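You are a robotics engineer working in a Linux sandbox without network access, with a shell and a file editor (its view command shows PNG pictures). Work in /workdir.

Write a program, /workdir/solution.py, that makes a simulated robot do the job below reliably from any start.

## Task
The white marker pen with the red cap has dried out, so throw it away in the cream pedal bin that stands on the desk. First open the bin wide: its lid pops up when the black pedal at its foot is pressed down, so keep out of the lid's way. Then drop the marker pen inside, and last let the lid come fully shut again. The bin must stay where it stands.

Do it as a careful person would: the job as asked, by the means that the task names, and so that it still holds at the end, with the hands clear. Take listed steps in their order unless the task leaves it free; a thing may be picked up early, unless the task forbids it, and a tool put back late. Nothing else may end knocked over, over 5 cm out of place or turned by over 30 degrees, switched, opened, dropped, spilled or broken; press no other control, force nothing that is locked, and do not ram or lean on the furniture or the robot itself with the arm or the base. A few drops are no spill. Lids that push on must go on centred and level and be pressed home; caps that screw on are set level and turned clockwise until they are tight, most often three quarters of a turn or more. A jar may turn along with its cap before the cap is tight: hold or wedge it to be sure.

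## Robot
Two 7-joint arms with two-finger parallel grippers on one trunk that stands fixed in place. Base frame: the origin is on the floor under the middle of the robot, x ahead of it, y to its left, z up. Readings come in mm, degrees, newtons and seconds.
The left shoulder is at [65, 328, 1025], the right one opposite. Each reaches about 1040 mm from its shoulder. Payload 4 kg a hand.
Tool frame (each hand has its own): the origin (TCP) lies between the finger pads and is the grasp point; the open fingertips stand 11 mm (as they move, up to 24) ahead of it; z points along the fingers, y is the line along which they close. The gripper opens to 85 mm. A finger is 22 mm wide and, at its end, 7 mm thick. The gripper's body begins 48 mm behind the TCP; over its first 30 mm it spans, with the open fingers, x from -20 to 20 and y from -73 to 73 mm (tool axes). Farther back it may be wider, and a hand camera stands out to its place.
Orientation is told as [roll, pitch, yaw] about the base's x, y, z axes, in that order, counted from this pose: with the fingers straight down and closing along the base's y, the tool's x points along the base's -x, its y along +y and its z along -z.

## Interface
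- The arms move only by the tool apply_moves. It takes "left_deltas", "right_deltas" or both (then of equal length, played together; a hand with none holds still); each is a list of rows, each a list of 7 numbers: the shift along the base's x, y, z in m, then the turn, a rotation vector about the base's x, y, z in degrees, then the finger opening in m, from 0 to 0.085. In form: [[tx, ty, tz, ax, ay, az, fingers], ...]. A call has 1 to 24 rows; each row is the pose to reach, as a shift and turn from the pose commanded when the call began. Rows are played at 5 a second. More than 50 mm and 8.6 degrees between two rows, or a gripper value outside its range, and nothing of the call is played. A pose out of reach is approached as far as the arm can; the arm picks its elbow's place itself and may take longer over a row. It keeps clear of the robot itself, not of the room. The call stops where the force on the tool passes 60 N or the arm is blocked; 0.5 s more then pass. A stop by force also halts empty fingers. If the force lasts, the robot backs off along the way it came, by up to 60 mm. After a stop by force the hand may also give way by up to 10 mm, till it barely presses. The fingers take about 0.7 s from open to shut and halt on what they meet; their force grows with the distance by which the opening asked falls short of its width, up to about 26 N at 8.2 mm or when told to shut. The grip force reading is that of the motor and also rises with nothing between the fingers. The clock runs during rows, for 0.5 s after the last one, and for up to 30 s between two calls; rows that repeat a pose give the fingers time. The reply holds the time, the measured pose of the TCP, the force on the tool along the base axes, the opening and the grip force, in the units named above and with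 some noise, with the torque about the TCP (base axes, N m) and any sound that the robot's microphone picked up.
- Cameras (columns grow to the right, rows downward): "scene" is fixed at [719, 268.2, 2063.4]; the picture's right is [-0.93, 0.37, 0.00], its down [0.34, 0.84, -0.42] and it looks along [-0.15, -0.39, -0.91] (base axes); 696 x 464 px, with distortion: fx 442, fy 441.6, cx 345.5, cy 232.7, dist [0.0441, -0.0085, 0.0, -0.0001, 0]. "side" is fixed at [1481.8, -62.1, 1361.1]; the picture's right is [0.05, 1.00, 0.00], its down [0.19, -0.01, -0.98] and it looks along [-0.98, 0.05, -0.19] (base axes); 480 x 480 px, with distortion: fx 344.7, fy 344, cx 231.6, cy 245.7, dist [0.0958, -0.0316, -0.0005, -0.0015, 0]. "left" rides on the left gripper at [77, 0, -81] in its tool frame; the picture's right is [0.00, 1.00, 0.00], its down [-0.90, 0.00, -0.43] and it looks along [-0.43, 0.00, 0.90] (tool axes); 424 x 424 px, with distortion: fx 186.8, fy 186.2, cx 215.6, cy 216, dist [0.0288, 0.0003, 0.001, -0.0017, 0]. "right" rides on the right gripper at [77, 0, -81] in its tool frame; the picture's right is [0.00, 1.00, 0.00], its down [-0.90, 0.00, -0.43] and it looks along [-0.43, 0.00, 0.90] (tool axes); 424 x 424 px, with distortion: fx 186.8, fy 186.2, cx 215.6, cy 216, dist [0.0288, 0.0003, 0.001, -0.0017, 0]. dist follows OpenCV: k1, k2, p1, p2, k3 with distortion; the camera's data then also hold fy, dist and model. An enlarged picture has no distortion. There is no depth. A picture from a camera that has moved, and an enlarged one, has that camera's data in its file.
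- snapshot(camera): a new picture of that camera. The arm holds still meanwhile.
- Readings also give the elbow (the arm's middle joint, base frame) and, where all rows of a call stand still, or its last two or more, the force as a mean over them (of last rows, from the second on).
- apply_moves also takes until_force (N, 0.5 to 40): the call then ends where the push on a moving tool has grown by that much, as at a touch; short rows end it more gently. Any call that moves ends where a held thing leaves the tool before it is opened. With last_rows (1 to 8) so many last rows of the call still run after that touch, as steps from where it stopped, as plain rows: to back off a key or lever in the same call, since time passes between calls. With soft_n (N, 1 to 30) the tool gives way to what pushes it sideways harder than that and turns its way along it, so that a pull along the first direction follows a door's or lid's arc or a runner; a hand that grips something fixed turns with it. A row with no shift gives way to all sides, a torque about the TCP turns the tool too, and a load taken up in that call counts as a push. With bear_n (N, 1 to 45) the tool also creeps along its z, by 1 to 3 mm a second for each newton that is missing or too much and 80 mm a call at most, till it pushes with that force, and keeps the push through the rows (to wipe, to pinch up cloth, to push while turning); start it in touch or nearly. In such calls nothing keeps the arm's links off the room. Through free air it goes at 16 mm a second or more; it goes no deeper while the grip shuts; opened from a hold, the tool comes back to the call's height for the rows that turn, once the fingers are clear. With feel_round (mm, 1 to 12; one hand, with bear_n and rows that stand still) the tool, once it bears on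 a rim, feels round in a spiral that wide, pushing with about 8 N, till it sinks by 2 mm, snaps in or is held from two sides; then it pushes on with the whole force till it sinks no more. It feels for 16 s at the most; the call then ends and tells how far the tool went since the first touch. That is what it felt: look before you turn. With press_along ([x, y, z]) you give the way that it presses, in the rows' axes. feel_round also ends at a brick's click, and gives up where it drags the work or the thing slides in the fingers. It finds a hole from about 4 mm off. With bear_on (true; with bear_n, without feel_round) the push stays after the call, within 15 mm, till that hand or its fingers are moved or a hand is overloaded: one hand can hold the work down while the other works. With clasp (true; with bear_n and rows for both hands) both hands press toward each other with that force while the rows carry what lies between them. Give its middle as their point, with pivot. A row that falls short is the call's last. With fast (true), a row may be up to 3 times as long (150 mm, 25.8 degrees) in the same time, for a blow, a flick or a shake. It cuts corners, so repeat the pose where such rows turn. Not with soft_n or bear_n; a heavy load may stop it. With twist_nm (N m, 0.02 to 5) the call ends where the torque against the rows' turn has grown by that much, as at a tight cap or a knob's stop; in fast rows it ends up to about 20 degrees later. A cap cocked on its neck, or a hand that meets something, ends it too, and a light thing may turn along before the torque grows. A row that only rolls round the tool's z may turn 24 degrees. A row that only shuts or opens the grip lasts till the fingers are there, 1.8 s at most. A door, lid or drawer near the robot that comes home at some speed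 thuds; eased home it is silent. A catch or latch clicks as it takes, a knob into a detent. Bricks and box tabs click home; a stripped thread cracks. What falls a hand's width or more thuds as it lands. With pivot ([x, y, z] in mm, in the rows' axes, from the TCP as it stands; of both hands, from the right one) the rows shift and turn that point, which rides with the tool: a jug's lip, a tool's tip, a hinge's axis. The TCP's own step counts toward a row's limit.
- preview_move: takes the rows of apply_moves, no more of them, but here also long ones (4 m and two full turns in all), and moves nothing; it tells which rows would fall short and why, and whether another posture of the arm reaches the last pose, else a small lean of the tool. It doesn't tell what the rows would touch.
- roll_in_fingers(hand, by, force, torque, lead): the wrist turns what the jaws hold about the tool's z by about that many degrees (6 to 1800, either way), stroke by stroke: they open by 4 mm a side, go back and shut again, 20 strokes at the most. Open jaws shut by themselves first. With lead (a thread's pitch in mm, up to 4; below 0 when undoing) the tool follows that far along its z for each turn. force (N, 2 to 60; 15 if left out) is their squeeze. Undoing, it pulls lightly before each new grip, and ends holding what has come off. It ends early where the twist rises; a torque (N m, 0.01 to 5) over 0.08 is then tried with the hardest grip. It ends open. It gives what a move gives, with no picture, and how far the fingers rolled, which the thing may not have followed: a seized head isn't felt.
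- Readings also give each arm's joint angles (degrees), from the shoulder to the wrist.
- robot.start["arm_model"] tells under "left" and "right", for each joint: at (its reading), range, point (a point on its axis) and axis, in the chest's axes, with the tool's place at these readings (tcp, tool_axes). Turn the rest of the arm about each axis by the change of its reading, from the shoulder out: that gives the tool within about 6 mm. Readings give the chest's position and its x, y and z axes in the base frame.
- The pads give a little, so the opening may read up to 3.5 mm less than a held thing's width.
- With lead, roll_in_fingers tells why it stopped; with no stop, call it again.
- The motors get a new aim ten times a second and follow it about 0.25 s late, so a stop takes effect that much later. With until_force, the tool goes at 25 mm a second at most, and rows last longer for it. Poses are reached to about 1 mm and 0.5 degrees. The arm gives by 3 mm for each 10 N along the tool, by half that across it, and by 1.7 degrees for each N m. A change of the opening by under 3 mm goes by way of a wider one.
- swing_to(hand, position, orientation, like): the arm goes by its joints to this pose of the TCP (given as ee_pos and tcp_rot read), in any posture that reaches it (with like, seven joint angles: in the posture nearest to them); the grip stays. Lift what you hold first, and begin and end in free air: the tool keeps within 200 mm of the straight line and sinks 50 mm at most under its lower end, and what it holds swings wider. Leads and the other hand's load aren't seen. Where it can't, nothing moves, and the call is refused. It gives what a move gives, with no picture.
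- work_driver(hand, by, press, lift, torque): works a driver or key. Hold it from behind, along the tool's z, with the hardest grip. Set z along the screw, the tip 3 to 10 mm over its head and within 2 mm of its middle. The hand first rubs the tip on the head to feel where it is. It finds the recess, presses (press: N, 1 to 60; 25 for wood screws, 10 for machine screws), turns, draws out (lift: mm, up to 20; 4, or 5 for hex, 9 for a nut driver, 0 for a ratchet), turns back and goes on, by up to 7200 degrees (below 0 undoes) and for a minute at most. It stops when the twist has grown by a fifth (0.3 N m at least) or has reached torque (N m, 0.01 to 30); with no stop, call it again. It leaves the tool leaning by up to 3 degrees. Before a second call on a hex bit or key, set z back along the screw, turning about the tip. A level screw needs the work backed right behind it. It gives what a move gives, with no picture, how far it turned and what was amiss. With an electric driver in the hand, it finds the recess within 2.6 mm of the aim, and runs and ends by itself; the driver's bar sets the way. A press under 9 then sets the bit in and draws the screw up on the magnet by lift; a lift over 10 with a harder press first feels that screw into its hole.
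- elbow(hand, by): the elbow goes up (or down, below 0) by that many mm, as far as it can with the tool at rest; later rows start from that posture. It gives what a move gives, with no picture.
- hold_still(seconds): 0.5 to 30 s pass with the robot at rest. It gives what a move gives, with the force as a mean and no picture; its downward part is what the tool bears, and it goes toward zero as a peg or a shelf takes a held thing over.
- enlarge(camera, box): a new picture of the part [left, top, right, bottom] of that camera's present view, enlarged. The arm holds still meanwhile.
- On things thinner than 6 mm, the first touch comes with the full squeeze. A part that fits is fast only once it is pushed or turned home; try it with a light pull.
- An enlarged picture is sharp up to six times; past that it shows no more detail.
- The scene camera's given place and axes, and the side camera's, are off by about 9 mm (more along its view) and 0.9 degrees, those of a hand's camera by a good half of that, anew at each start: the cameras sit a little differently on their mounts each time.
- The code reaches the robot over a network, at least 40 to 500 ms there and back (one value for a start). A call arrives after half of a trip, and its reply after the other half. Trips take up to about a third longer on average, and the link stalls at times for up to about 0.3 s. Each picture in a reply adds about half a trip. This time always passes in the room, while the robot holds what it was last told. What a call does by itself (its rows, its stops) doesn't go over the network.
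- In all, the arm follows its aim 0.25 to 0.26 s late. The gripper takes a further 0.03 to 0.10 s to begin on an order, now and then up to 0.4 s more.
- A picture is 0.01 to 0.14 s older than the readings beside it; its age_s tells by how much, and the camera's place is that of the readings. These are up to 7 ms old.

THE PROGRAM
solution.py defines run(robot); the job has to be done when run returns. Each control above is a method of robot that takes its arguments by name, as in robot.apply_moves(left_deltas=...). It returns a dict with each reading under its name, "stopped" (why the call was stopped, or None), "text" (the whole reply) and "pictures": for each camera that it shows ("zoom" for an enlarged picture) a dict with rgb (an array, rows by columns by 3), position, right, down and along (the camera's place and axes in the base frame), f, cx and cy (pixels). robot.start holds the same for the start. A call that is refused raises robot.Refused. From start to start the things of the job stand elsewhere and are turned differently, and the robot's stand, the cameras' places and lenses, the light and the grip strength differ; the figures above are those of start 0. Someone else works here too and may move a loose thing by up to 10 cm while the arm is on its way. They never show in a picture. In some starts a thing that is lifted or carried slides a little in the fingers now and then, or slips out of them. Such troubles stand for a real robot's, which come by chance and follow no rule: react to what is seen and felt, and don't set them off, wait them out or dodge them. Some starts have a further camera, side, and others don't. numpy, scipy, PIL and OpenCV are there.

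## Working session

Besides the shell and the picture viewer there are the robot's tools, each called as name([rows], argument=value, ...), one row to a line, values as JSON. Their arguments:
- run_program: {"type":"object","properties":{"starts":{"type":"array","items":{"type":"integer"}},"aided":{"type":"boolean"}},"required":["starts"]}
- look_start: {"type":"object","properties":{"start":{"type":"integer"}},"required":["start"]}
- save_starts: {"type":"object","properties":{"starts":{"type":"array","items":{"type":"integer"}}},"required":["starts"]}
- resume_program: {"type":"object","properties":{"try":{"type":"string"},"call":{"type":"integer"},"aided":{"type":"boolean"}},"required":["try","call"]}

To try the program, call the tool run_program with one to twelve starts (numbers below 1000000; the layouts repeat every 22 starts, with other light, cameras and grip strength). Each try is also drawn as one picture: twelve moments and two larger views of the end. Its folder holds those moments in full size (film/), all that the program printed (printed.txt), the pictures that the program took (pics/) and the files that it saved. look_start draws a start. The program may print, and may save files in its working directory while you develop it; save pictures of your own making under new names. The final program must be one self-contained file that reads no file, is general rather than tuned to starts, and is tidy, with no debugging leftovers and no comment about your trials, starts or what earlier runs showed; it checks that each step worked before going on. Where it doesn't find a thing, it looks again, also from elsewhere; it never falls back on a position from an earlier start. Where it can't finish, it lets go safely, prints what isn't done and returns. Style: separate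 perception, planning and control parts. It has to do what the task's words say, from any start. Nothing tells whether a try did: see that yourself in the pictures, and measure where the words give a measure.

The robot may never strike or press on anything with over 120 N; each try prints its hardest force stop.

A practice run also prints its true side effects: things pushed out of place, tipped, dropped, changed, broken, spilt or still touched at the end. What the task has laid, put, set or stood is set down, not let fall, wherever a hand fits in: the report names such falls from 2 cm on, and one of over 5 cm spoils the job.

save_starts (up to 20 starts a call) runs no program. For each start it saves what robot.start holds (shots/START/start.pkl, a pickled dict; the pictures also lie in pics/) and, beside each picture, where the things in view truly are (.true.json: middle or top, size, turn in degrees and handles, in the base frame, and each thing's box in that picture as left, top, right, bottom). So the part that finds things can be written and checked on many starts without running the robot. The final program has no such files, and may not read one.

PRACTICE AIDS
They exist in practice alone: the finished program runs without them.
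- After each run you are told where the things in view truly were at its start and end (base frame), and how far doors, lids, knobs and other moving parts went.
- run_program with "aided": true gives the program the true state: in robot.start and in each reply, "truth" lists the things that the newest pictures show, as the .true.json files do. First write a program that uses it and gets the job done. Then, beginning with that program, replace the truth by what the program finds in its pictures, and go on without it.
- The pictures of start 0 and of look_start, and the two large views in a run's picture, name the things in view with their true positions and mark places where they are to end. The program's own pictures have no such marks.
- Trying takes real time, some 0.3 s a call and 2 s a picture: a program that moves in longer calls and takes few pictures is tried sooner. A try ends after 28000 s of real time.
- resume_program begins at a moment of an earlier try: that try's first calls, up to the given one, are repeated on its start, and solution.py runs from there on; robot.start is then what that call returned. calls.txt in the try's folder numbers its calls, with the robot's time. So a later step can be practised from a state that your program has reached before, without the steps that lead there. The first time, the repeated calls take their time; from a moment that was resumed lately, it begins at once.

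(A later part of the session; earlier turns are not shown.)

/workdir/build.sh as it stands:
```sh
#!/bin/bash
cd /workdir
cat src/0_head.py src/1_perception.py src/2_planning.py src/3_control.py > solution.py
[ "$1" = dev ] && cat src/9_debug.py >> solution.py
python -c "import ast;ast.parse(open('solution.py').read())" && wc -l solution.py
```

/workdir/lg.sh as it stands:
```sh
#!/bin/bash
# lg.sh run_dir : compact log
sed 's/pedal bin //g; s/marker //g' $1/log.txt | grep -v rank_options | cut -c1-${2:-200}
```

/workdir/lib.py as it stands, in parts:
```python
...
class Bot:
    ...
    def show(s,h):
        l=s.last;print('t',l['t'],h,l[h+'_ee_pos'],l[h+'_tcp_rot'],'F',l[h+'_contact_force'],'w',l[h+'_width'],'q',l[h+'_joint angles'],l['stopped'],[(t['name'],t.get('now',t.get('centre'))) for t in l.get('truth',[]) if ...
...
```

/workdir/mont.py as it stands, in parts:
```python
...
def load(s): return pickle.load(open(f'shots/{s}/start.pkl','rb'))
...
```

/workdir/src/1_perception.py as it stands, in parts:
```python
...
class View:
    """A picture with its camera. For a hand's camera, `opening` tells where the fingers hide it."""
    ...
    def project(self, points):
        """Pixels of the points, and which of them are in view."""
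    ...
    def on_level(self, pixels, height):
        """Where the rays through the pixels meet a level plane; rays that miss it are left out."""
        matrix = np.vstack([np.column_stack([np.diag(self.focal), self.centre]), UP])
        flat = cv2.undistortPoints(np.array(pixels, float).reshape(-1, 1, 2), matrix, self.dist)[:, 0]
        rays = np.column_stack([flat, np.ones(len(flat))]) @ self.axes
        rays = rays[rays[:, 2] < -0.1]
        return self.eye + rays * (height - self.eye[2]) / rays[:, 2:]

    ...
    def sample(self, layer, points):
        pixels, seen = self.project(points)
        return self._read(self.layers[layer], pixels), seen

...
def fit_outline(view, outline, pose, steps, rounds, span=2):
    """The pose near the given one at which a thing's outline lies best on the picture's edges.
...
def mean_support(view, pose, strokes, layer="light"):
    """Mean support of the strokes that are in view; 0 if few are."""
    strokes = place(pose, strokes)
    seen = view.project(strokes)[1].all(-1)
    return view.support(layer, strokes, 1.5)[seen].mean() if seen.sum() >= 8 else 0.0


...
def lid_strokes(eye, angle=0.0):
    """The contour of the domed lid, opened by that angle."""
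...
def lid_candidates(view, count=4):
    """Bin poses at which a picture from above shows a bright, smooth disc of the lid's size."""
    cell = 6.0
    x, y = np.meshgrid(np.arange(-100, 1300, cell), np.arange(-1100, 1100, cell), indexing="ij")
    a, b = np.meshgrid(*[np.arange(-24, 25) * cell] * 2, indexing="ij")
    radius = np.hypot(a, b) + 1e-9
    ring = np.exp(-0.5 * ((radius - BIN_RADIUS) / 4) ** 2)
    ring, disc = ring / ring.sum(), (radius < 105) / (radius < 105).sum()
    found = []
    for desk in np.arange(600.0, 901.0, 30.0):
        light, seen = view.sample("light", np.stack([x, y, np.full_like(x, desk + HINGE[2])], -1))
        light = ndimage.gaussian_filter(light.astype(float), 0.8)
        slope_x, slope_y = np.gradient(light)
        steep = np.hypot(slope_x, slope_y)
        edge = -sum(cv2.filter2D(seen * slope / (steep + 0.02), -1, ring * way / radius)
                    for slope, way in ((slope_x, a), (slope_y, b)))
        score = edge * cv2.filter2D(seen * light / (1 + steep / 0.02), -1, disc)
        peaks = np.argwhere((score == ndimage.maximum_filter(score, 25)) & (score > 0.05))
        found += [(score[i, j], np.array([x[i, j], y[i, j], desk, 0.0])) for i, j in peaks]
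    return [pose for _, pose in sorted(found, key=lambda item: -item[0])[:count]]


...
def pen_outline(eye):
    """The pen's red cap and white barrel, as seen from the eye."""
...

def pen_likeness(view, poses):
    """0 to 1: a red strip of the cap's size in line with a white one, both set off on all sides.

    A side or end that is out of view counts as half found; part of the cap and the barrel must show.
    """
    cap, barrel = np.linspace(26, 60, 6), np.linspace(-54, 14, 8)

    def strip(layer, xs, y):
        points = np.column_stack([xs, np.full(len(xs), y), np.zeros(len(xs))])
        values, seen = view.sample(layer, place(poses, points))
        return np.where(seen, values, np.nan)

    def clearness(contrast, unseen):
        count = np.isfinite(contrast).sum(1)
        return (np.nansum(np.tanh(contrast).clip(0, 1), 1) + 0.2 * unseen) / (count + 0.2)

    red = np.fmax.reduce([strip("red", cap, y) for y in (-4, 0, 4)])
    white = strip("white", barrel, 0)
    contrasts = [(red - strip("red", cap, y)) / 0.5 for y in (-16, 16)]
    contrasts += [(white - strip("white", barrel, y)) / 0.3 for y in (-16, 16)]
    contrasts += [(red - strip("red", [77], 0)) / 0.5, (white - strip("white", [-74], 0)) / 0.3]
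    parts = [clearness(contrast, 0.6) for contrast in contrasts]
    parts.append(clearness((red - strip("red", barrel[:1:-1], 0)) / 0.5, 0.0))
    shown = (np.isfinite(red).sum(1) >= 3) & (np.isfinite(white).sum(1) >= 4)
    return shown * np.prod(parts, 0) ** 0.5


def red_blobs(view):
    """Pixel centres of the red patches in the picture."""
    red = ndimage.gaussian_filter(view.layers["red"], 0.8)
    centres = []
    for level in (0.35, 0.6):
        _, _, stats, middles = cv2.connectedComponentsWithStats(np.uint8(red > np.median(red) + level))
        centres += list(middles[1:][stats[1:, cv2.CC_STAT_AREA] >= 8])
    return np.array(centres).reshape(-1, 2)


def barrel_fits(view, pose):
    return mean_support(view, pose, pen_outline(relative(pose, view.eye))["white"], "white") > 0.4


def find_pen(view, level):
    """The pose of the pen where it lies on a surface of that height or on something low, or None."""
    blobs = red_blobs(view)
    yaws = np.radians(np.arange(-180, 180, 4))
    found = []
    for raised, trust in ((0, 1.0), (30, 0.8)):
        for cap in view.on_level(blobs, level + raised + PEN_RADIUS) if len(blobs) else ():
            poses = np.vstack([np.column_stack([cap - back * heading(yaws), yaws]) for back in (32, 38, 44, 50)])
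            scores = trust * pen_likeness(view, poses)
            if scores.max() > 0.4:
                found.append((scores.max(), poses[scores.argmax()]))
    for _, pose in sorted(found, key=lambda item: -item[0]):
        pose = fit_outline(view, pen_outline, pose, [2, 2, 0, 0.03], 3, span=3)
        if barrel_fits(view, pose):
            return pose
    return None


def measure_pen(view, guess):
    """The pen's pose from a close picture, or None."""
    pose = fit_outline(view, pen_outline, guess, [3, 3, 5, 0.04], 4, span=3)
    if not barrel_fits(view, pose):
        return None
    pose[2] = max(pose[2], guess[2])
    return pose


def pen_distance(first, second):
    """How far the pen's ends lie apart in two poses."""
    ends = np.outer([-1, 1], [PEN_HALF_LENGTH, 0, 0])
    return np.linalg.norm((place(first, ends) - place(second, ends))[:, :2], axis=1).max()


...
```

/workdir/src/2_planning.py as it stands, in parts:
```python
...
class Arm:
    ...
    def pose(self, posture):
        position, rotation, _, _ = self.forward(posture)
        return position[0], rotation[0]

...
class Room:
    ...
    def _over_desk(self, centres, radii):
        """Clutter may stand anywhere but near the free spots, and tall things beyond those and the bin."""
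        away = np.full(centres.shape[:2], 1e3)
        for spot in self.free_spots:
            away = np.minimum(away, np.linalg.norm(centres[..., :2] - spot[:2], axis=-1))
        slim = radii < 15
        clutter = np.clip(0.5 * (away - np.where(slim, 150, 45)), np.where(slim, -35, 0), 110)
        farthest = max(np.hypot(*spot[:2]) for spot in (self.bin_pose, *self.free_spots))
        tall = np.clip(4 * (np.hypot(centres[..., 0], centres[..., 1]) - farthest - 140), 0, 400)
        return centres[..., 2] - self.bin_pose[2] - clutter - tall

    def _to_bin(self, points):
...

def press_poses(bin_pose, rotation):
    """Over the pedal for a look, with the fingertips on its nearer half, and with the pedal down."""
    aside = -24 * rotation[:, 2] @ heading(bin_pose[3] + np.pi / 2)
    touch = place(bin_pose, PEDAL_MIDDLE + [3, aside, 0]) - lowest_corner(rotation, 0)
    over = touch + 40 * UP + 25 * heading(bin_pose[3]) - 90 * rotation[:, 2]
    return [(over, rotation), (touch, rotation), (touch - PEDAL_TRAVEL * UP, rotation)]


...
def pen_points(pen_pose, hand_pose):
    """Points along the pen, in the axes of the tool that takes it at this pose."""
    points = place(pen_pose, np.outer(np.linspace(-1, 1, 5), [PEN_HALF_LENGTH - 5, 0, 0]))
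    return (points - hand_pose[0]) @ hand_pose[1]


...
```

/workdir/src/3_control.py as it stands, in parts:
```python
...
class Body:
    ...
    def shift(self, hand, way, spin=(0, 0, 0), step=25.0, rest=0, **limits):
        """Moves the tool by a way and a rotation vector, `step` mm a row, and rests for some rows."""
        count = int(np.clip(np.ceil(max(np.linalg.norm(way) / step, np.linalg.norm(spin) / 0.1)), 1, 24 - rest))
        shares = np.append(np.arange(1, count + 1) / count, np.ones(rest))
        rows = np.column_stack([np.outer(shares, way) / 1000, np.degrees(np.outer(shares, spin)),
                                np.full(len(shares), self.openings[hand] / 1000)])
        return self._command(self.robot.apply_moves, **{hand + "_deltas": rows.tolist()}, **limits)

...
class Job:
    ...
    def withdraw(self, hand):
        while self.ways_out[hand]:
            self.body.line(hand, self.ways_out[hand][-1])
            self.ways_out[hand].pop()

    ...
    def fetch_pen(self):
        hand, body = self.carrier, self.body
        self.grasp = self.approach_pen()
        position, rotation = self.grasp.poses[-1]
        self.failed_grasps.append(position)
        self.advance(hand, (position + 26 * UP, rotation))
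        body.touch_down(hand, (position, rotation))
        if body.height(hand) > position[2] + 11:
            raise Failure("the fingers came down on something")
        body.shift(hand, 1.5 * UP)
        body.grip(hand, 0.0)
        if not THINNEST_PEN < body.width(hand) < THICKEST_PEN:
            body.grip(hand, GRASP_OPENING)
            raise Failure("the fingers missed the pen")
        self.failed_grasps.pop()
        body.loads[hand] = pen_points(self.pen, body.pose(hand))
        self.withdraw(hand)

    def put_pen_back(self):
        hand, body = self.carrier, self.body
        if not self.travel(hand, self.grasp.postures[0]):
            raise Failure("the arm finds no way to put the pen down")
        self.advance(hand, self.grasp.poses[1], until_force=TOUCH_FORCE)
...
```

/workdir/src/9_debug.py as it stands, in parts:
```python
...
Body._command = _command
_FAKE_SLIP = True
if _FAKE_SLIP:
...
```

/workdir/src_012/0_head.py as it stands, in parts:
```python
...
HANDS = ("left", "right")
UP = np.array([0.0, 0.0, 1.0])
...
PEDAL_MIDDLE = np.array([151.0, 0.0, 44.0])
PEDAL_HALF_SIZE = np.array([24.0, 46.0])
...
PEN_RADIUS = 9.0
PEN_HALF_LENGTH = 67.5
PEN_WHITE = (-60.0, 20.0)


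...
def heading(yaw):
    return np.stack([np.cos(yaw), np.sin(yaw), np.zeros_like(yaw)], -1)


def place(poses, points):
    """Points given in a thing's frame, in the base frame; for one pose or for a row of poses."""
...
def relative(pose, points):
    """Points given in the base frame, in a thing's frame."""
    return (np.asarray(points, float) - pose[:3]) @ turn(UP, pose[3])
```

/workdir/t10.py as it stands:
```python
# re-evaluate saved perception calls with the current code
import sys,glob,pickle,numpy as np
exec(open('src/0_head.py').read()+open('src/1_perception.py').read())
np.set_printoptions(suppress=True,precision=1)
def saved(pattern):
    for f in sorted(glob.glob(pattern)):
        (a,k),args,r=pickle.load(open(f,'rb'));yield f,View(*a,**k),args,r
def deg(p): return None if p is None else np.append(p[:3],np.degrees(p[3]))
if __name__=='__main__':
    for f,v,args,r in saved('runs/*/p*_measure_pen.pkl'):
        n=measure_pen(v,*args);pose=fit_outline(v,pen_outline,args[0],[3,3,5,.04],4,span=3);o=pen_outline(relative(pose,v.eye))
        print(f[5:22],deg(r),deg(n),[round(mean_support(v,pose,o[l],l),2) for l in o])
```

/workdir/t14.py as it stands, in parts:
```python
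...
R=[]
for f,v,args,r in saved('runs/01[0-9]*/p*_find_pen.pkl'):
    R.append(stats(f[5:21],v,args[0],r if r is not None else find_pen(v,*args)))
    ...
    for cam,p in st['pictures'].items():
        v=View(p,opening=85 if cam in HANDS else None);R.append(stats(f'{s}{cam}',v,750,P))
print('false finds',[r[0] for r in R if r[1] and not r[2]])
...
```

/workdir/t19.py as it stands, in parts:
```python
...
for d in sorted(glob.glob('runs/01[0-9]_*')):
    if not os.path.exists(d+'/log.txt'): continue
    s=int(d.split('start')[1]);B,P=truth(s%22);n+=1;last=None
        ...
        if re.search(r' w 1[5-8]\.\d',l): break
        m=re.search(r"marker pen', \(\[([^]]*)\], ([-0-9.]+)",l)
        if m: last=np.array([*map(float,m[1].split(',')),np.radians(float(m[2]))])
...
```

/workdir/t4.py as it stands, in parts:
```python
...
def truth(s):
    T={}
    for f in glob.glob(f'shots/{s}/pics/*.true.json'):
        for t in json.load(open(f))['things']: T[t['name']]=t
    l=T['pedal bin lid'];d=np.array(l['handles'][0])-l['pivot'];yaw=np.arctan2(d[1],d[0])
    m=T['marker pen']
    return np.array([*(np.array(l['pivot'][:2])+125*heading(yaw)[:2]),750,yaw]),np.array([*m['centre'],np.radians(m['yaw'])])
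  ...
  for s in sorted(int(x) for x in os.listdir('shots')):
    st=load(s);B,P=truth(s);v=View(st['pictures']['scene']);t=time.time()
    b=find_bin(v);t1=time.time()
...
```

```bash
cd /workdir && python - <<'EOF'
s=open('src/1_perception.py').read()
a=s.index('def pen_likeness');b=s.index('def red_blobs')
s=s[:a]+'''def pen_likeness(view, poses, red_part):
    """0 to 1: a red strip (the cap or the tail) in line with a white one, both set off on all sides.

    A side or end that is out of view counts as half found, but some of both strips must show.
    """
    end, barrel = np.linspace(*red_part, 6), np.linspace(-54, 14, 8)
    past_red, past_white = (77, -74) if red_part == PEN_CAP else (-77, 32)

    def strip(layer, xs, y):
        points = np.column_stack([xs, np.full(len(xs), y), np.zeros(len(xs))])
        values, seen = view.sample(layer, place(poses, points))
        return np.where(seen, values, np.nan)

    def clearness(contrast, if_unseen):
        count = np.isfinite(contrast).sum(1)
        return (np.nansum(np.tanh(contrast).clip(0, 1), 1) + 0.2 * if_unseen) / (count + 0.2)

    red = np.fmax.reduce([strip("red", end, y) for y in (-4, 0, 4)])
    white = strip("white", barrel, 0)
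    contrasts = [(red - strip("red", end, y)) / 0.5 for y in (-16, 16)]
    contrasts += [(white - strip("white", barrel, y)) / 0.3 for y in (-16, 16)]
    contrasts += [(red - strip("red", [past_red], 0)) / 0.5, (white - strip("white", [past_white], 0)) / 0.3]
    parts = [clearness(contrast, 0.6) for contrast in contrasts]
    parts.append(clearness((red - strip("red", barrel[:1:-1], 0)) / 0.5, 0.0))
    shown = (np.isfinite(red).sum(1) >= 3) & (np.isfinite(white).sum(1) >= 4)
    return shown * np.prod(parts, 0) ** 0.5


'''+s[b:]
s=s.replace("""    return np.array(centres).reshape(-1, 2)
""","""    return centres
""")
a=s.index('def find_pen');b=s.index('def measure_pen')
s=s[:a]+'''def pen_candidates(view, level):
    """Poses of pen-like things, the likeliest first. A raised pen or a hidden cap is less likely."""
    blobs = red_blobs(view)
    yaws = np.radians(np.arange(-180, 180, 4))
    found = []
    for raised, red_part in itertools.product((0, 30), (PEN_CAP, PEN_TAIL)) if blobs else ():
        trust = (0.8 if raised else 1.0) * (1.0 if red_part == PEN_CAP else 0.7)
        offsets = (32, 38, 44, 50) if red_part == PEN_CAP else (-64,)
        for spot in view.on_level(blobs, level + raised + PEN_RADIUS):
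            poses = np.vstack([np.column_stack([spot - offset * heading(yaws), yaws]) for offset in offsets])
            scores = trust * pen_likeness(view, poses, red_part)
            found.append((scores.max(), poses[scores.argmax()]))
    return [pose for score, pose in sorted(found, key=lambda item: -item[0]) if score > 0.4]


def find_pen(view, level):
    """The pose of the pen where it lies on a surface of that height or on something low, or None."""
    poses = (fit_outline(view, pen_outline, pose, [2, 2, 0, 0.03], 3, span=3) for pose in pen_candidates(view, level))
    return next((pose for pose in poses if barrel_fits(view, pose)), None)


'''+s[b:]
open('src/1_perception.py','w').write(s)
s=open('src/0_head.py').read()
s=s.replace("PEN_WHITE = (-60.0, 20.0)\n","PEN_TAIL, PEN_WHITE, PEN_CAP = (-65.5, -62.0), (-60.0, 20.0), (26.0, 60.0)\n")
open('src/0_head.py','w').write(s)
EOF
cat > t20.py <<'EOF'
from t10 import *
import re
exec(open('t4.py').read().split("if __name__")[0].split('\n',1)[1])
src=open('src/1_perception.py').read();a=src.index('def pen_candidates');b=src.index('def find_pen')
exec(src[a:b].replace('def pen_candidates','def allc').replace('poses[scores.argmax()]))','poses[scores.argmax()],raised,red_part==PEN_CAP))').replace("[pose for score, pose in sorted(found, key=lambda item: -item[0]) if score > 0.4]","sorted(found, key=lambda item: -item[0])"))
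def sup(v,p):
    q=fit_outline(v,pen_outline,p,[2,2,0,.03],3,span=3);return mean_support(v,q,pen_outline(relative(q,v.eye))['white'],'white')
def truthat(f):
    d,n=f.rsplit('/',1)[0],int(re.search(r'/p(\d+)_',f)[1]);L=open(d+'/log.txt').read().split('\n');i=[k for k,l in enumerate(L) if re.search(r'#%d ->'%n,l)][0]
    for l in L[i::-1]:
        m=re.search(r"marker pen', \(\[([^]]*)\], ([-0-9.]+)",l)
        if m: return np.array([*map(float,m[1].split(',')),np.radians(float(m[2]))])
items=[(f[5:22],v,args[0],truthat(f)) for f,v,args,r in saved('runs/01[0-9]*/p*_find_pen.pkl') if not re.search(r'015_start2[89]/p(2[2-9]|[3-9]\d|1\d\d)_|012_start10/p[1-5]',f)]
for s in range(40):
    st=load(s);B,P=truth(s);items+=[(f'{s}{cam}',View(p,opening=85 if cam in HANDS else None),750,P) for cam,p in st['pictures'].items()]
F=[];miss=[]
for name,v,level,T in items:
    if T is None: continue
    c=allc(v,level);n=find_pen(v,level);tp=v.project(T[:3])[0]
    near=lambda p:np.linalg.norm(v.project(p[:3])[0]-tp)<60*v.focal[0]/np.linalg.norm(T[:3]-v.eye)+12
    far=[x for x in c if not near(x[1])];ok=[x for x in c if near(x[1])]
    if far: F.append((round(far[0][0],2),name,far[0][2:],round(sup(v,far[0][1]),2) if far[0][0]>.3 else None))
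    if n is not None and not near(n): print('FALSE',name,deg(n),deg(T))
    elif n is not None and (not c[0][3] or c[0][2] or abs((n[3]-T[3]+np.pi)%(2*np.pi)-np.pi)>.3): print('odd',name,'%.2f'%c[0][0],c[0][2:],deg(n),deg(T))
    elif n is None and v.project(place(T,[[-40,0,0],[10,0,0]]))[1].all(): miss.append((name,round(ok[0][0],2) if ok else None))
print('misses',miss);print(sorted(F,key=lambda x:-x[0])[:12])
EOF
python t20.py | sed 's/np.float64//g'
```

```text
odd 012_start13/p06_f 0.42 (0, False) [620.8 235.2 760.5 151.9] [619. 237. 760. 151.]
odd 015_start28/p09_f 0.59 (0, False) [ 706.5   20.9  744.  -163. ] [ 701.    7.  768. -164.]
odd 015_start28/p10_f 0.60 (0, False) [ 706.5   20.9  744.  -163. ] [ 701.    7.  768. -164.]
odd 015_start28/p12_f 0.59 (0, False) [ 706.4   20.7  744.  -163. ] [ 701.    7.  768. -164.]
odd 015_start28/p13_f 0.59 (0, False) [ 706.8   20.8  744.  -162.4] [ 701.    7.  768. -164.]
odd 015_start28/p17_f 0.59 (0, False) [ 722.1    1.3  744.  -166.4] [ 701.    7.  768. -164.]
odd 015_start28/p20_f 0.54 (0, False) [ 708.6   -3.7  744.  -166.6] [ 701.    7.  768. -164.]
odd 15right 0.40 (0, False) [580.3 207.2 759.   76.3] [587. 228. 759.  80.]
misses [('015_start28/p07_f', None), ('015_start28/p19_f', None), ('015_start29/p10_f', None), ('015_start29/p14_f', None), ('015_start29/p15_f', None), ('015_start29/p17_f', None), ('015_start29/p18_f', None), ('1right', None), ('6right', (0.3)), ('23right', None), ('28right', (0.19)), ('37right', (0.37))]
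[((0.47), '12scene', (0, True), (0.27)), ((0.46), '012_start12/p02_f', (0, True), (0.28)), ((0.44), '015_start28/p09_f', (0, True), (0.11)), ((0.4), '015_start28/p08_f', (0, False), (0.29)), ((0.35), '015_start28/p10_f', (0, True), (0.19)), ((0.34), '015_start28/p07_f', (0, True), (0.19)), ((0.33), '015_start28/p02_f', (0, True), (0.19)), ((0.32), '011_start2/p02_fi', (0, True), (0.31)), ((0.32), '012_start13/p09_f', (30, True), (0.08)), ((0.32), '28scene', (0, True), (0.17)), ((0.31), '9left', (0, True), (0.42)), ((0.31), '22left', (0, True), (0.42))]
```

```bash
cd /workdir && python - <<'EOF'
s=open('src/2_planning.py').read()
s=s.replace('''def press_poses(bin_pose''','''def way_from_under_pedal(bin_pose, pen_pose):
    """The shift along the desk that frees a pen lying partly under the pedal; zero if it lies free."""
    x, y, _ = (relative(bin_pose, place(pen_pose, PEN_AXIS)) - PEDAL_MIDDLE).T
    depth, width = PEDAL_HALF_SIZE + PEN_RADIUS + 5
    return np.max((depth - x)[(np.abs(y) < width) & (x > -2 * depth)], initial=0.0) * heading(bin_pose[3])


def shifted(poses, way):
    return [(position + way, rotation) for position, rotation in poses]


def press_poses(bin_pose''')
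s=s.replace("""    points = place(pen_pose, np.outer(np.linspace(-1, 1, 5), [PEN_HALF_LENGTH - 5, 0, 0]))
    return (points - hand_pose[0]) @ hand_pose[1]
""","""    return (place(pen_pose, PEN_AXIS) - hand_pose[0]) @ hand_pose[1]
""")
open('src/2_planning.py','w').write(s)
s=open('src/0_head.py').read()
s=s.replace("PEN_HALF_LENGTH = 67.5\n","PEN_AXIS = np.outer(np.linspace(-1, 1, 9), [64.0, 0.0, 0.0])\n")
open('src/0_head.py','w').write(s)
s=open('src/1_perception.py').read()
s=s.replace("""    \"\"\"How far the pen's ends lie apart in two poses.\"\"\"
    ends = np.outer([-1, 1], [PEN_HALF_LENGTH, 0, 0])
    return np.linalg.norm((place(first, ends) - place(second, ends))[:, :2], axis=1).max()
""","""    \"\"\"How far any part of the pen lies apart in two poses.\"\"\"
    return np.linalg.norm((place(first, PEN_AXIS) - place(second, PEN_AXIS))[:, :2], axis=1).max()
""")
open('src/1_perception.py','w').write(s)
s=open('src/3_control.py').read()
s=s.replace("""        body.loads[hand] = pen_points(self.pen, body.pose(hand))
        self.withdraw(hand)
""","""        body.loads[hand] = pen_points(self.pen, body.pose(hand))
        way = way_from_under_pedal(self.bin, self.pen)
        if way.any():
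            self.grasp.poses, self.ways_out[hand] = shifted(self.grasp.poses, way), shifted(self.ways_out[hand], way)
            body.shift(hand, way + 5 * UP, step=8.0)
        self.withdraw(hand)
""")
open('src/3_control.py','w').write(s)
EOF
grep -n PEN_HALF src/*.py; ./build.sh dev; python fake.py 0 1 18 21 | cut -c1-200; grep -n "" runs/015_start28/calls.txt | sed -n '18,30p'; grep -n FAKE -A3 runs/015_start2[89]/log.txt | cut -c1-120;  grep -n "" runs/015_start29/calls.txt | sed -n '22,36p'
```

```text
1328 solution.py
0 ok carrier l t 118 cpu 30 bin gap 17 home 0 | box [  47. -574.  764.] [ 789.  571. 1518.] | pen y0 -56 held 38s moving 14s high 4.0s y(hi) -78..0 xmax 460 wait [460.   0. 190.]
1 ok carrier l t 115 cpu 27 bin gap 17 home 0 | box [  40. -377.  764.] [ 737.  593. 1514.] | pen y0 -54 held 29s moving 10s high 3.7s y(hi) -26..0 xmax 460 wait [460.   0. 190.]
18 ok carrier l t 121 cpu 23 bin gap 9 home 0 | box [  56. -574.  764.] [ 690.  665. 1542.] | pen y0 -39 held 33s moving 11s high 3.9s y(hi) -22..0 xmax 460 wait [460.   0. 190.]
21 ok carrier l t 139 cpu 29 bin gap 14 home 0 | box [  41. -574.  766.] [ 748.  540. 1586.] | pen y0 -75 held 37s moving 10s high 3.6s y(hi) -28..0 xmax 460 wait [460.   0. 190.]
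18:18 44.0 s apply_moves
19:19 45.1 s apply_moves
20:20 46.7 s apply_moves
21:21 47.9 s apply_moves
22:22 49.5 s apply_moves
23:23 60.0 s swing_to
24:24 61.4 s apply_moves
25:25 63.6 s apply_moves
26:26 65.7 s apply_moves
27:27 68.3 s swing_to
28:28 70.8 s swing_to
29:29 73.4 s swing_to
30:30 76.1 s swing_to
runs/015_start28/log.txt:52:## FAKE_SLIP at [ 634.9  140.3 1200.9] t 60.0
runs/015_start28/log.txt-53-  t 65.7 l line [678.6, 155.6, 1225.9] F [-0.2, -1.1, 0.4] w 0.1 q [-32, 48, -98, 62, 50, 69
runs/015_start28/log.txt-54-!! FAILURE in approach_pedal the pen slipped out of the fingers
runs/015_start28/log.txt-55-!! FAILURE in open_lid the pen slipped out of the fingers
--
runs/015_start29/log.txt:64:## FAKE_SLIP at [ 682.1  185.7 1202.7] t 62.3
runs/015_start29/log.txt-65-  t 67.4 l line [685.0, 146.0, 1201.6] F [-0.1, 1.0, 0.2] w 0.1 q [144, -51, 78, 69, 54, 67,
runs/015_start29/log.txt-66-!! FAILURE in approach_pedal the pen slipped out of the fingers
runs/015_start29/log.txt-67-!! FAILURE in open_lid the pen slipped out of the fingers
22:22 42.0 s apply_moves
23:23 42.1 s snapshot
24:24 43.5 s apply_moves
25:25 46.9 s apply_moves
26:26 47.7 s apply_moves
27:27 49.4 s apply_moves
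28:28 50.4 s apply_moves
29:29 51.8 s apply_moves
30:30 59.6 s swing_to
31:31 62.3 s swing_to
32:32 63.5 s apply_moves
33:33 65.6 s apply_moves
34:34 67.4 s apply_moves
35:35 70.0 s swing_to
36:36 72.5 s swing_to
```

```bash
cd /workdir && sed -n '27,38p' runs/015_start28/calls.txt | tr '\n' ';'; echo; sed -n '35,46p' runs/015_start29/calls.txt | tr '\n' ';'; sed -i 's/^_FAKE_SLIP = True/_FAKE_SLIP = False/' src/9_debug.py; ./build.sh dev
```

```text
27 68.3 s swing_to;28 70.8 s swing_to;29 73.4 s swing_to;30 76.1 s swing_to;31 78.7 s swing_to;32 79.0 s snapshot;33 81.5 s snapshot;34 82.2 s enlarge;35 82.9 s enlarge;36 84.0 s enlarge;37 84.7 s enlarge;38 85.4 s enlarge;
35 70.0 s swing_to;36 72.5 s swing_to;37 75.1 s swing_to;38 77.6 s swing_to;39 77.7 s snapshot;40 79.0 s snapshot;41 79.2 s enlarge;42 79.5 s enlarge;43 79.7 s enlarge;44 79.9 s enlarge;45 80.1 s enlarge;46 80.3 s enlarge;1328 solution.py
```

resume_program(try="runs/015_start28", call=31, aided=true)

```text
start 28: the program ran to its end; ended at 240 s after 62 calls; force stops 0; side effects: none; picture: runs/016_start28/film.png
truly, at the start (base frame, mm): pedal bin lid middle [630.0, -149.0, 1113.0], turned to -0.0 degrees (shut 0.0, open 94.0); marker pen middle [625.0, 234.0, 759.0], turned 152.0 degrees; pedal bin middle [630.0, -150.0, 922.0], turned -180.0 degrees; insulating tape middle [610.0, 350.0, 759.0], turned 90.0 degrees
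truly, at the end (base frame, mm): pedal bin lid middle [630.0, -149.0, 1113.0], turned to -0.0 degrees (shut 0.0, open 94.0); marker pen middle [654.0, -154.0, 784.0], turned 122.0 degrees; pedal bin middle [630.0, -150.0, 922.0], turned 180.0 degrees; insulating tape middle [610.0, 350.0, 759.0], turned 90.0 degrees
truly, parts that move: pedal bin lid turns from 0 (shut) to 94 (open) degrees: -0 at the start, -0 to 68.2 on the way, -0 at the end; pedal turns from 0 (shut) to 6 (open) degrees: -0 at the start, -0 to 6.5 on the way, -0 at the end; alt key slides from 0 (shut) to 3 (open) mm: -0 at the start, -0 to -0 on the way, -0 at the end; space key slides from 0 (shut) to 3 (open) mm: -0 at the start, -0 to -0 on the way, -0 at the end; fn key slides from 0 (shut) to 3 (open) mm: -0 at the start, -0 to -0 on the way, -0 at the end; ctrl key slides from 0 (shut) to 3 (open) mm: -0 at the start, -0 to -0 on the way, -0 at the end; c key slides from 0 (shut) to 3 (open) mm: -0 at the start, -0 to -0 on the way, -0 at the end; v key slides from 0 (shut) to 3 (open) mm: -0 at the start, -0 to -0 on the way, -0 at the end
Done: the pen is in the bin and the lid is shut.
```

resume_program(try="runs/015_start29", call=38, aided=true)

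```text
start 29: the program ran to its end; ended at 426 s after 215 calls; force stops 0; side effects: none; picture: runs/017_start29/film.png
truly, at the start (base frame, mm): pedal bin lid middle [680.0, -99.0, 1113.0], turned to -0.0 degrees (shut 0.0, open 94.0); marker pen middle [569.0, 311.0, 759.0], turned 73.0 degrees
truly, at the end (base frame, mm): pedal bin lid middle [680.0, -99.0, 1113.0], turned to -0.0 degrees (shut 0.0, open 94.0); marker pen middle [774.0, 25.0, 760.0], turned 108.0 degrees
truly, parts that move: pedal bin lid turns from 0 (shut) to 94 (open) degrees: -0 at the start, -0 to -0 on the way, -0 at the end; pedal turns from 0 (shut) to 6 (open) degrees: -0 at the start, -0 to -0 on the way, -0 at the end; alt key slides from 0 (shut) to 3 (open) mm: -0 at the start, -0 to -0 on the way, -0 at the end; fn key slides from 0 (shut) to 3 (open) mm: -0 at the start, -0 to -0 on the way, -0 at the end; ctrl key slides from 0 (shut) to 3 (open) mm: -0 at the start, -0 to -0 on the way, -0 at the end; space key slides from 0 (shut) to 3 (open) mm: -0 at the start, -0 to -0 on the way, -0 at the end; z key slides from 0 (shut) to 3 (open) mm: -0 at the start, -0 to -0 on the way, -0 at the end; x key slides from 0 (shut) to 3 (open) mm: -0 at the start, -0 to -0 on the way, -0 at the end
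Setback: the pen and the pedal are not both in reach.
Setback: the pen and the pedal are not both in reach.
Setback: the pen and the pedal are not both in reach.
Setback: the pen and the pedal are not both in reach.
Setback: the pen and the pedal are not both in reach.
Setback: the pen and the pedal are not both in reach.
Setback: the left hand fell short of its goal.
Setback: the pen and the pedal are not both in reach.
Not done: the pen is not seen to be in the bin.
```

```bash
cd /workdir && ./lg.sh runs/017_start29 190 | grep -E "find_pen.*\[ *[0-9]+\.[0-9 ]* +-?[0-9]|measure_pen|FAILURE in (share|fetch)" | cut -c1-100; ./lg.sh runs/017_start29 210 | grep -B22 -A3 "FAILURE in fetch" | grep -v -E "plan_path|^##"
```

```text
   find_pen #12 -> [776.8  26.3 764.  108.9] [0.4s]
!! FAILURE in share_out the pen and the pedal are not both in reach
   find_pen #25 -> [776.4  26.2 764.  109.3] [0.4s]
!! FAILURE in share_out the pen and the pedal are not both in reach
   find_pen #38 -> [777.9  23.9 761.5 108.9] [0.3s]
!! FAILURE in share_out the pen and the pedal are not both in reach
   find_pen #51 -> [777.3  24.  761.5 108.9] [0.4s]
!! FAILURE in share_out the pen and the pedal are not both in reach
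   find_pen #64 -> [777.7  23.8 761.5 108.9] [0.4s]
!! FAILURE in share_out the pen and the pedal are not both in reach
   find_pen #77 -> [776.9  26.2 764.  108.9] [0.4s]
!! FAILURE in share_out the pen and the pedal are not both in reach
   find_pen #90 -> [778.1  24.2 761.5 108.9] [0.3s]
   find_pen #92 -> [776.1  23.2 762.  108.4] [0.4s]
   measure_pen #93 -> [775.4  21.7 762.  108.7] [0.5s]
!! FAILURE in fetch_pen the left hand fell short of its goal
   find_pen #105 -> [777.8  24.2 761.5 109.3] [0.4s]
!! FAILURE in share_out the pen and the pedal are not both in reach
  t 326.5 l swing [599.5, 230.3, 1061.2] F [-0.5, 0.8, -0.1] w 85.2 q [123, -60, 74, 101, 60, 55, 2]  dq 2 | other z 1129.3 F -0.5   [('lid', -0.0), ('pen', ([774.0, 25.0, 760.0], 108.0))]
  t 328.6 l swing [514.9, 144.1, 1126.0] F [0.2, 1.0, 0.3] w 85.2 q [117, -59, 62, 120, 71, 37, -24]  dq 3 | other z 1129.4 F 0.0   [('lid', -0.0), ('pen', ([774.0, 25.0, 760.0], 108.0))]
   measure_bin #91 -> ([ 682.5 -104.   753.    90.3], True) [1.3s]
   plan_press_and_drop -> (opt c3.6 q[53, 60, -15, 50, 61, 80, -62], 20 opts, opt c3.0 q[129, -63, 67, 91, 68, 45, -8]) [5.6s]
   choose_roles -> (left, right, 20 opts, opt c3.0 q[129, -63, 67, 91, 68, 45, -8]) [7.6s]
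  t 339.4 l line [515.1, 143.8, 1125.7] F [-0.3, 0.0, -0.3] w 31.3 q [117, -59, 62, 120, 71, 37, -24]  | other z 1129.4 F 0.0   [('lid', -0.0), ('pen', ([774.0, 25.0, 760.0], 108.0))]
  t 345.5 l swing [534.8, 128.5, 1140.6] F [0.4, -0.2, -0.4] w 31.3 q [106, -28, 72, 122, 74, 13, -38]  dq 2 | other z 1129.4 F -0.2   [('lid', -0.0), ('pen', ([774.0, 25.0, 760.0], 108.0))]
  t 347.8 l swing [559.5, 130.1, 1103.6] F [0.2, 0.6, 0.1] w 31.3 q [96, 4, 84, 125, 73, -14, -49]  dq 2 | other z 1129.4 F 0.6   [('lid', -0.0), ('pen', ([774.0, 25.0, 760.0], 108.0))]
  t 349.7 l swing [673.9, 117.9, 1141.1] F [-0.8, 0.9, 0.8] w 31.3 q [70, 24, 71, 110, 68, -27, -60]  dq 4 | other z 1129.4 F -0.4   [('lid', -0.0), ('pen', ([774.0, 25.0, 760.0], 108.0))]
  t 351.5 l swing [784.3, 134.2, 1032.7] F [0.0, -0.8, -0.7] w 31.3 q [47, 46, 62, 95, 67, -42, -75]  dq 5 | other z 1129.4 F 0.5   [('lid', -0.0), ('pen', ([774.0, 25.0, 760.0], 108.0))]
  t 353.8 l swing [828.2, 56.6, 995.9] F [0.8, -0.4, 0.5] w 31.3 q [32, 61, 63, 60, 78, -71, -93]  dq 3 | other z 1129.4 F -0.7   [('lid', -0.0), ('pen', ([774.0, 25.0, 760.0], 108.0))]
  t 356.2 l swing [755.0, 96.3, 878.1] F [0.1, -1.3, 0.2] w 31.3 q [16, 75, 63, 27, 88, -98, -108]  dq 2 | other z 1129.3 F -0.5   [('lid', -0.0), ('pen', ([774.0, 25.0, 760.0], 108.0))]
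   find_pen #92 -> [776.1  23.2 762.  108.4] [0.4s]
  t 358.4 l line [772.4, 43.5, 824.8] F [1.0, -0.3, 0.7] w 31.3 q [11, 84, 62, 3, 86, -92, -123]  | other z 1129.4 F 0.9   [('lid', -0.0), ('pen', ([774.0, 25.0, 760.0], 108.0))]
   measure_pen #93 -> [775.4  21.7 762.  108.7] [0.5s]
  t 360.5 l line [773.6, 32.8, 809.5] F [0.9, -0.3, -0.5] w 31.3 q [12, 85, 63, 2, 84, -90, -123]  | other z 1129.4 F -0.2   [('lid', -0.0), ('pen', ([774.0, 25.0, 760.0], 108.0))]
  t 361.3 l line [773.7, 33.1, 809.4] F [0.2, 0.2, 0.4] w 31.3 q [12, 85, 63, 2, 84, -90, -123]  | other z 1129.4 F 0.0   [('lid', -0.0), ('pen', ([774.0, 25.0, 760.0], 108.0))]
!! FAILURE in fetch_pen the left hand fell short of its goal
!! FAILURE in throw_pen_away the left hand fell short of its goal
```

```bash
cd /workdir && ./build.sh && python - <<'EOF'
import ast,re
s=open('solution.py').read();t=ast.parse(s)
names=set()
for n in ast.walk(t):
    if isinstance(n,(ast.FunctionDef,ast.ClassDef)): names.add(n.name)
for n in t.body:
    if isinstance(n,ast.Assign):
        for x in ast.walk(n.targets[0]):
            if isinstance(x,ast.Name): names.add(x.id)
print('unused',[n for n in names if len(re.findall(r'\b'+n+r'\b',s))<2])
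print('long',[(i+1,len(l)) for i,l in enumerate(s.split('\n')) if len(l)>115])
print([l for l in s.split('\n') if re.search(r'truth|open\(|pickle|debug|trial',l)])
EOF
python -m pyflakes solution.py 2>&1 | head; sed -n '/^class Job/,$p' solution.py | head -150
```

```text
1267 solution.py
unused ['run']
long [(393, 118), (1117, 117), (1134, 117)]
[]
python3.13: No module named pyflakes
class Job:
    """The steps of the job. Each checks that it worked, and raises Failure if it did not."""

    def __init__(self, body):
        self.body = body
        self.carrier, self.presser = HANDS
        self.bin = self.bin_from_above = self.pen = None
        self.doubt = ROUGH_DOUBT
        self.lid = LID_SHUT
        self.grasp = None
        self.drops, self.failed_grasps = [], []
        self.pedal_top = None           # the hand's height at its first touch, while it holds the pedal
        self.ways_out = {hand: [] for hand in HANDS}

    # Moving about

    def room(self, hand, **changes):
        body, (other,) = self.body, set(HANDS) - {hand}
        spots = [place(self.bin, PEDAL_MIDDLE)] + ([] if self.pen is None else [self.pen])
        other_arm = joined(body.arms[other], body.posture(other), body.openings[other], body.loads.get(other))
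        room = Room(self.bin, body.openings[hand], body.loads.get(hand), self.lid, other_arm, spots, self.doubt)
        return replace(room, **changes)

    def rank(self, hand, options, room=None, **extras):
        arm, now = self.body.arms[hand], self.body.posture(hand)
        return rank_options(arm, now, options, room or self.room(hand), **extras)

    def travel(self, hand, posture):
        """Swings to the posture if there is a clear way, and tells whether there was."""
        path = plan_path(self.body.arms[hand], self.body.posture(hand), posture, self.room(hand))
        if path:
            self.body.swing(hand, path)
        return bool(path)

    def begin(self, hand, ranked):
        """Swings to the first pose of the best option that the arm can get to; None if there is none."""
        return next((option for option in ranked[:6] if self.travel(hand, option.postures[0])), None)

    def note_way_out(self, hand):
        self.ways_out[hand].append(self.body.pose(hand))

    def advance(self, hand, pose, **options):
        self.note_way_out(hand)
        return self.body.line(hand, pose, **options)

    def withdraw(self, hand):
        while self.ways_out[hand]:
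            self.body.line(hand, self.ways_out[hand][-1])
            self.ways_out[hand].pop()

    def go_home(self, hand):
        home = self.body.arms[hand].home
        if hand not in self.body.loads and np.abs(self.body.posture(hand) - home).max() > 0.15:
            self.travel(hand, home)

    def park(self):
        """Takes the empty hands home. One that finds the other in its way goes after it."""
        for hand in (self.presser, self.carrier, self.presser):
            self.go_home(hand)

    # Finding things

    def overviews(self):
        """Looks at the whole desk: from above, and then by each hand's camera, raised and turned."""
        yield self.body.look("scene")
        for hand in HANDS:
            for pose in lookout_poses(self.body.pose(hand)):
                self.advance(hand, pose)
                yield self.body.look("scene")
                yield self.body.look(hand)
            self.withdraw(hand)

    def bin_views(self):
        """Nearer looks at the bin, from one side after another."""
        for hand in (self.carrier, self.presser):
            for bearings in ([-60, -35, 35, 60], [0], [-100, 100]):
                self.body.grip(hand, WIDE_OPEN)
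                if self.begin(hand, self.rank(hand, bin_view_options(self.bin, np.radians(bearings)))):
                    yield self.body.look(hand)

    def pen_views(self):
        """Ever more thorough looks for the pen, each with the bin's pose as that camera has it."""
        body = self.body
        if self.pen is not None:
            yield body.look(self.carrier), self.bin
            if self.begin(self.carrier, self.rank(self.carrier, desk_view_options(self.pen[:3]))):
                yield body.look(self.carrier), self.bin
        self.park()
        scene = body.look("scene")
        yield scene, self.bin_from_above
        for corner in itertools.product((0, 0.25, 0.5), repeat=2):
            box = np.append(corner, np.add(corner, 0.5)) * np.tile(scene.size, 2)
            yield View(body.magnify("scene", box)), self.bin_from_above
        for ahead, aside in ((300, 0), (600, 0), (200, 220), (200, -220)):
            spot = place(self.bin, [ahead, aside, 0])
            for hand in (self.carrier, self.presser):
                if self.begin(hand, self.rank(hand, desk_view_options(spot))):
                    yield body.look(hand), self.bin
                    break

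    def spot_bin(self):
        pose = next((pose for pose in map(find_bin, self.overviews()) if pose is not None), None)
        for hand in HANDS:
            self.withdraw(hand)
        if pose is None:
            raise Failure("the bin is not to be seen")
        self.bin = self.bin_from_above = pose
        self.pen, self.doubt, self.lid = None, ROUGH_DOUBT, LID_SHUT

    def inspect_bin(self):
        self.carrier, self.presser = nearer_hand_first(self.body.arms, self.pen)
        for view in self.bin_views():
            pose, pedal_seen = measure_bin(view, self.bin) or (self.bin, False)
            self.pen[:3] += pose[:3] - self.bin[:3]
            self.bin = pose
            if pedal_seen:
                self.doubt = 0.0
                return
        raise Failure("the bin's pedal is not to be seen")

    def locate_pen(self):
        for view, bin_there in self.pen_views():
            pose = find_pen(view, bin_there[2])
            if pose is not None:
                self.pen = pose + np.append(self.bin[:3] - bin_there[:3], 0)
                return
        raise Failure("the pen is not to be seen")

    def share_out(self):
        roles = choose_roles(self.body.arms, self.body.postures(), self.bin, self.pen)
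        if roles is None:
            raise Failure("the pen and the pedal are not both in reach")
        self.carrier, self.presser, self.drops = roles
        self.go_home(self.presser)

    # Handling the pen

    def approach_pen(self):
        """Brings the open fingers just over the pen, which may be moved meanwhile; gives the grasp."""
        hand, body = self.carrier, self.body
        body.grip(hand, GRASP_OPENING)
        for _ in range(5):
            options = grasp_options(self.pen, self.failed_grasps)
            grasp = self.begin(hand, self.rank(hand, options, then=self.drops))
            if grasp is None:
                raise Failure("the arm finds no way to the pen")
            planned = self.pen
            self.locate_pen()
            if pen_distance(self.pen, planned) > 20 or np.linalg.norm(body.pose(hand)[0] - grasp.poses[0][0]) > 20:
                continue
```

```bash
cd /workdir && cat > t21.py <<'EOF'
from t10 import *
A=np.radians(np.arange(-3,96));o=[];c=[]
for f,v,args,r in saved('runs/01[0-9]*/p*_lid_angle.pkl'):
    eye=relative(args[0],v.eye);fits=np.array([mean_support(v,args[0],lid_strokes(eye,a)) for a in A]);d=np.degrees(A)
    if v.opening is None: o.append((round(fits[d>=55].max(),2),round(fits[d<55].max(),2),round(d[fits[d<55].argmax()]),f[5:16]))
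    else: c.append((round(fits[d<4].max(),2),round(fits[d>=8].max(),2),round(d[fits.argmax()]),f[5:16]))
for x in(o,c): print(len(x),str(sorted(x,key=lambda t:t[0]-t[1])[:8]).replace('np.float64',''))
print(sorted(t[2] for t in c))
EOF
python t21.py
```

```text
37 [((0.55), (0.46), -3, '011_start3/'), ((0.66), (0.56), -3, '010_start5/'), ((0.71), (0.54), -3, '013_start19'), ((0.7), (0.48), -3, '012_start6/'), ((0.49), (0.27), 54, '016_start28'), ((0.36), (0.12), -3, '015_start24'), ((0.44), (0.19), 4, '011_start2/'), ((0.66), (0.41), -3, '015_start32')]
44 [((0.09), (0.25), 69, '011_start0/'), ((0.11), (0.22), 30, '011_start2/'), ((0.07), (0.15), 95, '011_start1/'), ((0.13), (0.19), 68, '011_start21'), ((0.16), (0.18), 30, '011_start3/'), ((0.14), (0.12), -1, '010_start5/'), ((0.26), (0.24), -1, '011_start17'), ((0.58), (0.21), 1, '013_start10')]
[-1, -1, -1, 0, 0, 0, 0, 0, 0, 0, 0, 0, 0, 0, 0, 0, 0, 1, 1, 1, 1, 1, 1, 1, 1, 1, 1, 1, 1, 1, 1, 1, 1, 1, 1, 1, 2, 2, 2, 30, 30, 68, 69, 95]
```

save_starts(starts=[40,41,42,43,44,45,46,47,48,49,50,51,52,53,54,55,56,57,58,59])

```text
shots/40: start.pkl, pics/000_scene.true.json, pics/000_right.true.json, pics/000_left.true.json, pics/000_side.true.json
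shots/41: start.pkl, pics/000_scene.true.json, pics/000_right.true.json, pics/000_left.true.json, pics/000_side.true.json
shots/42: start.pkl, pics/000_scene.true.json, pics/000_right.true.json, pics/000_left.true.json, pics/000_side.true.json
shots/43: start.pkl, pics/000_scene.true.json, pics/000_right.true.json, pics/000_left.true.json, pics/000_side.true.json
shots/44: start.pkl, pics/000_scene.true.json, pics/000_right.true.json, pics/000_left.true.json, pics/000_side.true.json
shots/45: start.pkl, pics/000_scene.true.json, pics/000_right.true.json, pics/000_left.true.json, pics/000_side.true.json
shots/46: start.pkl, pics/000_scene.true.json, pics/000_right.true.json, pics/000_left.true.json, pics/000_side.true.json
shots/47: start.pkl, pics/000_scene.true.json, pics/000_right.true.json, pics/000_left.true.json, pics/000_side.true.json
shots/48: start.pkl, pics/000_scene.true.json, pics/000_right.true.json, pics/000_left.true.json, pics/000_side.true.json
shots/49: start.pkl, pics/000_scene.true.json, pics/000_right.true.json, pics/000_left.true.json, pics/000_side.true.json
shots/50: start.pkl, pics/000_scene.true.json, pics/000_right.true.json, pics/000_left.true.json, pics/000_side.true.json
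shots/51: start.pkl, pics/000_scene.true.json, pics/000_right.true.json, pics/000_left.true.json, pics/000_side.true.json
shots/52: start.pkl, pics/000_scene.true.json, pics/000_right.true.json, pics/000_left.true.json, pics/000_side.true.json
shots/53: start.pkl, pics/000_scene.true.json, pics/000_right.true.json, pics/000_left.true.json, pics/000_side.true.json
shots/54: start.pkl, pics/000_scene.true.json, pics/000_right.true.json, pics/000_left.true.json, pics/000_side.true.json
shots/55: start.pkl, pics/000_scene.true.json, pics/000_right.true.json, pics/000_left.true.json, pics/000_side.true.json
shots/56: start.pkl, pics/000_scene.true.json, pics/000_right.true.json, pics/000_left.true.json, pics/000_side.true.json
shots/57: start.pkl, pics/000_scene.true.json, pics/000_right.true.json, pics/000_left.true.json, pics/000_side.true.json
shots/58: start.pkl, pics/000_scene.true.json, pics/000_right.true.json, pics/000_left.true.json, pics/000_side.true.json
shots/59: start.pkl, pics/000_scene.true.json, pics/000_right.true.json, pics/000_left.true.json, pics/000_side.true.json
```

save_starts(starts=[60,61,62,63,64,65,66,67,68,69,70,71,72,73,74,75,76,77,78,79])

```text
shots/60: start.pkl, pics/000_scene.true.json, pics/000_right.true.json, pics/000_left.true.json, pics/000_side.true.json
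shots/61: start.pkl, pics/000_scene.true.json, pics/000_right.true.json, pics/000_left.true.json, pics/000_side.true.json
shots/62: start.pkl, pics/000_scene.true.json, pics/000_right.true.json, pics/000_left.true.json, pics/000_side.true.json
shots/63: start.pkl, pics/000_scene.true.json, pics/000_right.true.json, pics/000_left.true.json, pics/000_side.true.json
shots/64: start.pkl, pics/000_scene.true.json, pics/000_right.true.json, pics/000_left.true.json, pics/000_side.true.json
shots/65: start.pkl, pics/000_scene.true.json, pics/000_right.true.json, pics/000_left.true.json, pics/000_side.true.json
shots/66: start.pkl, pics/000_scene.true.json, pics/000_right.true.json, pics/000_left.true.json, pics/000_side.true.json
shots/67: start.pkl, pics/000_scene.true.json, pics/000_right.true.json, pics/000_left.true.json, pics/000_side.true.json
shots/68: start.pkl, pics/000_scene.true.json, pics/000_right.true.json, pics/000_left.true.json, pics/000_side.true.json
shots/69: start.pkl, pics/000_scene.true.json, pics/000_right.true.json, pics/000_left.true.json, pics/000_side.true.json
shots/70: start.pkl, pics/000_scene.true.json, pics/000_right.true.json, pics/000_left.true.json, pics/000_side.true.json
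shots/71: start.pkl, pics/000_scene.true.json, pics/000_right.true.json, pics/000_left.true.json, pics/000_side.true.json
shots/72: start.pkl, pics/000_scene.true.json, pics/000_right.true.json, pics/000_left.true.json, pics/000_side.true.json
shots/73: start.pkl, pics/000_scene.true.json, pics/000_right.true.json, pics/000_left.true.json, pics/000_side.true.json
shots/74: start.pkl, pics/000_scene.true.json, pics/000_right.true.json, pics/000_left.true.json, pics/000_side.true.json
shots/75: start.pkl, pics/000_scene.true.json, pics/000_right.true.json, pics/000_left.true.json, pics/000_side.true.json
shots/76: start.pkl, pics/000_scene.true.json, pics/000_right.true.json, pics/000_left.true.json, pics/000_side.true.json
shots/77: start.pkl, pics/000_scene.true.json, pics/000_right.true.json, pics/000_left.true.json, pics/000_side.true.json
shots/78: start.pkl, pics/000_scene.true.json, pics/000_right.true.json, pics/000_left.true.json, pics/000_side.true.json
shots/79: start.pkl, pics/000_scene.true.json, pics/000_right.true.json, pics/000_left.true.json, pics/000_side.true.json
```

save_starts(starts=[80,81,82,83,84,85,86,87,88,89,90,91,92,93,94,95,96,97,98,99])

```text
shots/80: start.pkl, pics/000_scene.true.json, pics/000_right.true.json, pics/000_left.true.json, pics/000_side.true.json
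shots/81: start.pkl, pics/000_scene.true.json, pics/000_right.true.json, pics/000_left.true.json, pics/000_side.true.json
shots/82: start.pkl, pics/000_scene.true.json, pics/000_right.true.json, pics/000_left.true.json, pics/000_side.true.json
shots/83: start.pkl, pics/000_scene.true.json, pics/000_right.true.json, pics/000_left.true.json, pics/000_side.true.json
shots/84: start.pkl, pics/000_scene.true.json, pics/000_right.true.json, pics/000_left.true.json, pics/000_side.true.json
shots/85: start.pkl, pics/000_scene.true.json, pics/000_right.true.json, pics/000_left.true.json, pics/000_side.true.json
shots/86: start.pkl, pics/000_scene.true.json, pics/000_right.true.json, pics/000_left.true.json, pics/000_side.true.json
shots/87: start.pkl, pics/000_scene.true.json, pics/000_right.true.json, pics/000_left.true.json, pics/000_side.true.json
shots/88: start.pkl, pics/000_scene.true.json, pics/000_right.true.json, pics/000_left.true.json, pics/000_side.true.json
shots/89: start.pkl, pics/000_scene.true.json, pics/000_right.true.json, pics/000_left.true.json, pics/000_side.true.json
shots/90: start.pkl, pics/000_scene.true.json, pics/000_right.true.json, pics/000_left.true.json, pics/000_side.true.json
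shots/91: start.pkl, pics/000_scene.true.json, pics/000_right.true.json, pics/000_left.true.json, pics/000_side.true.json
shots/92: start.pkl, pics/000_scene.true.json, pics/000_right.true.json, pics/000_left.true.json, pics/000_side.true.json
shots/93: start.pkl, pics/000_scene.true.json, pics/000_right.true.json, pics/000_left.true.json, pics/000_side.true.json
shots/94: start.pkl, pics/000_scene.true.json, pics/000_right.true.json, pics/000_left.true.json, pics/000_side.true.json
shots/95: start.pkl, pics/000_scene.true.json, pics/000_right.true.json, pics/000_left.true.json, pics/000_side.true.json
shots/96: start.pkl, pics/000_scene.true.json, pics/000_right.true.json, pics/000_left.true.json, pics/000_side.true.json
shots/97: start.pkl, pics/000_scene.true.json, pics/000_right.true.json, pics/000_left.true.json, pics/000_side.true.json
shots/98: start.pkl, pics/000_scene.true.json, pics/000_right.true.json, pics/000_left.true.json, pics/000_side.true.json
shots/99: start.pkl, pics/000_scene.true.json, pics/000_right.true.json, pics/000_left.true.json, pics/000_side.true.json
```

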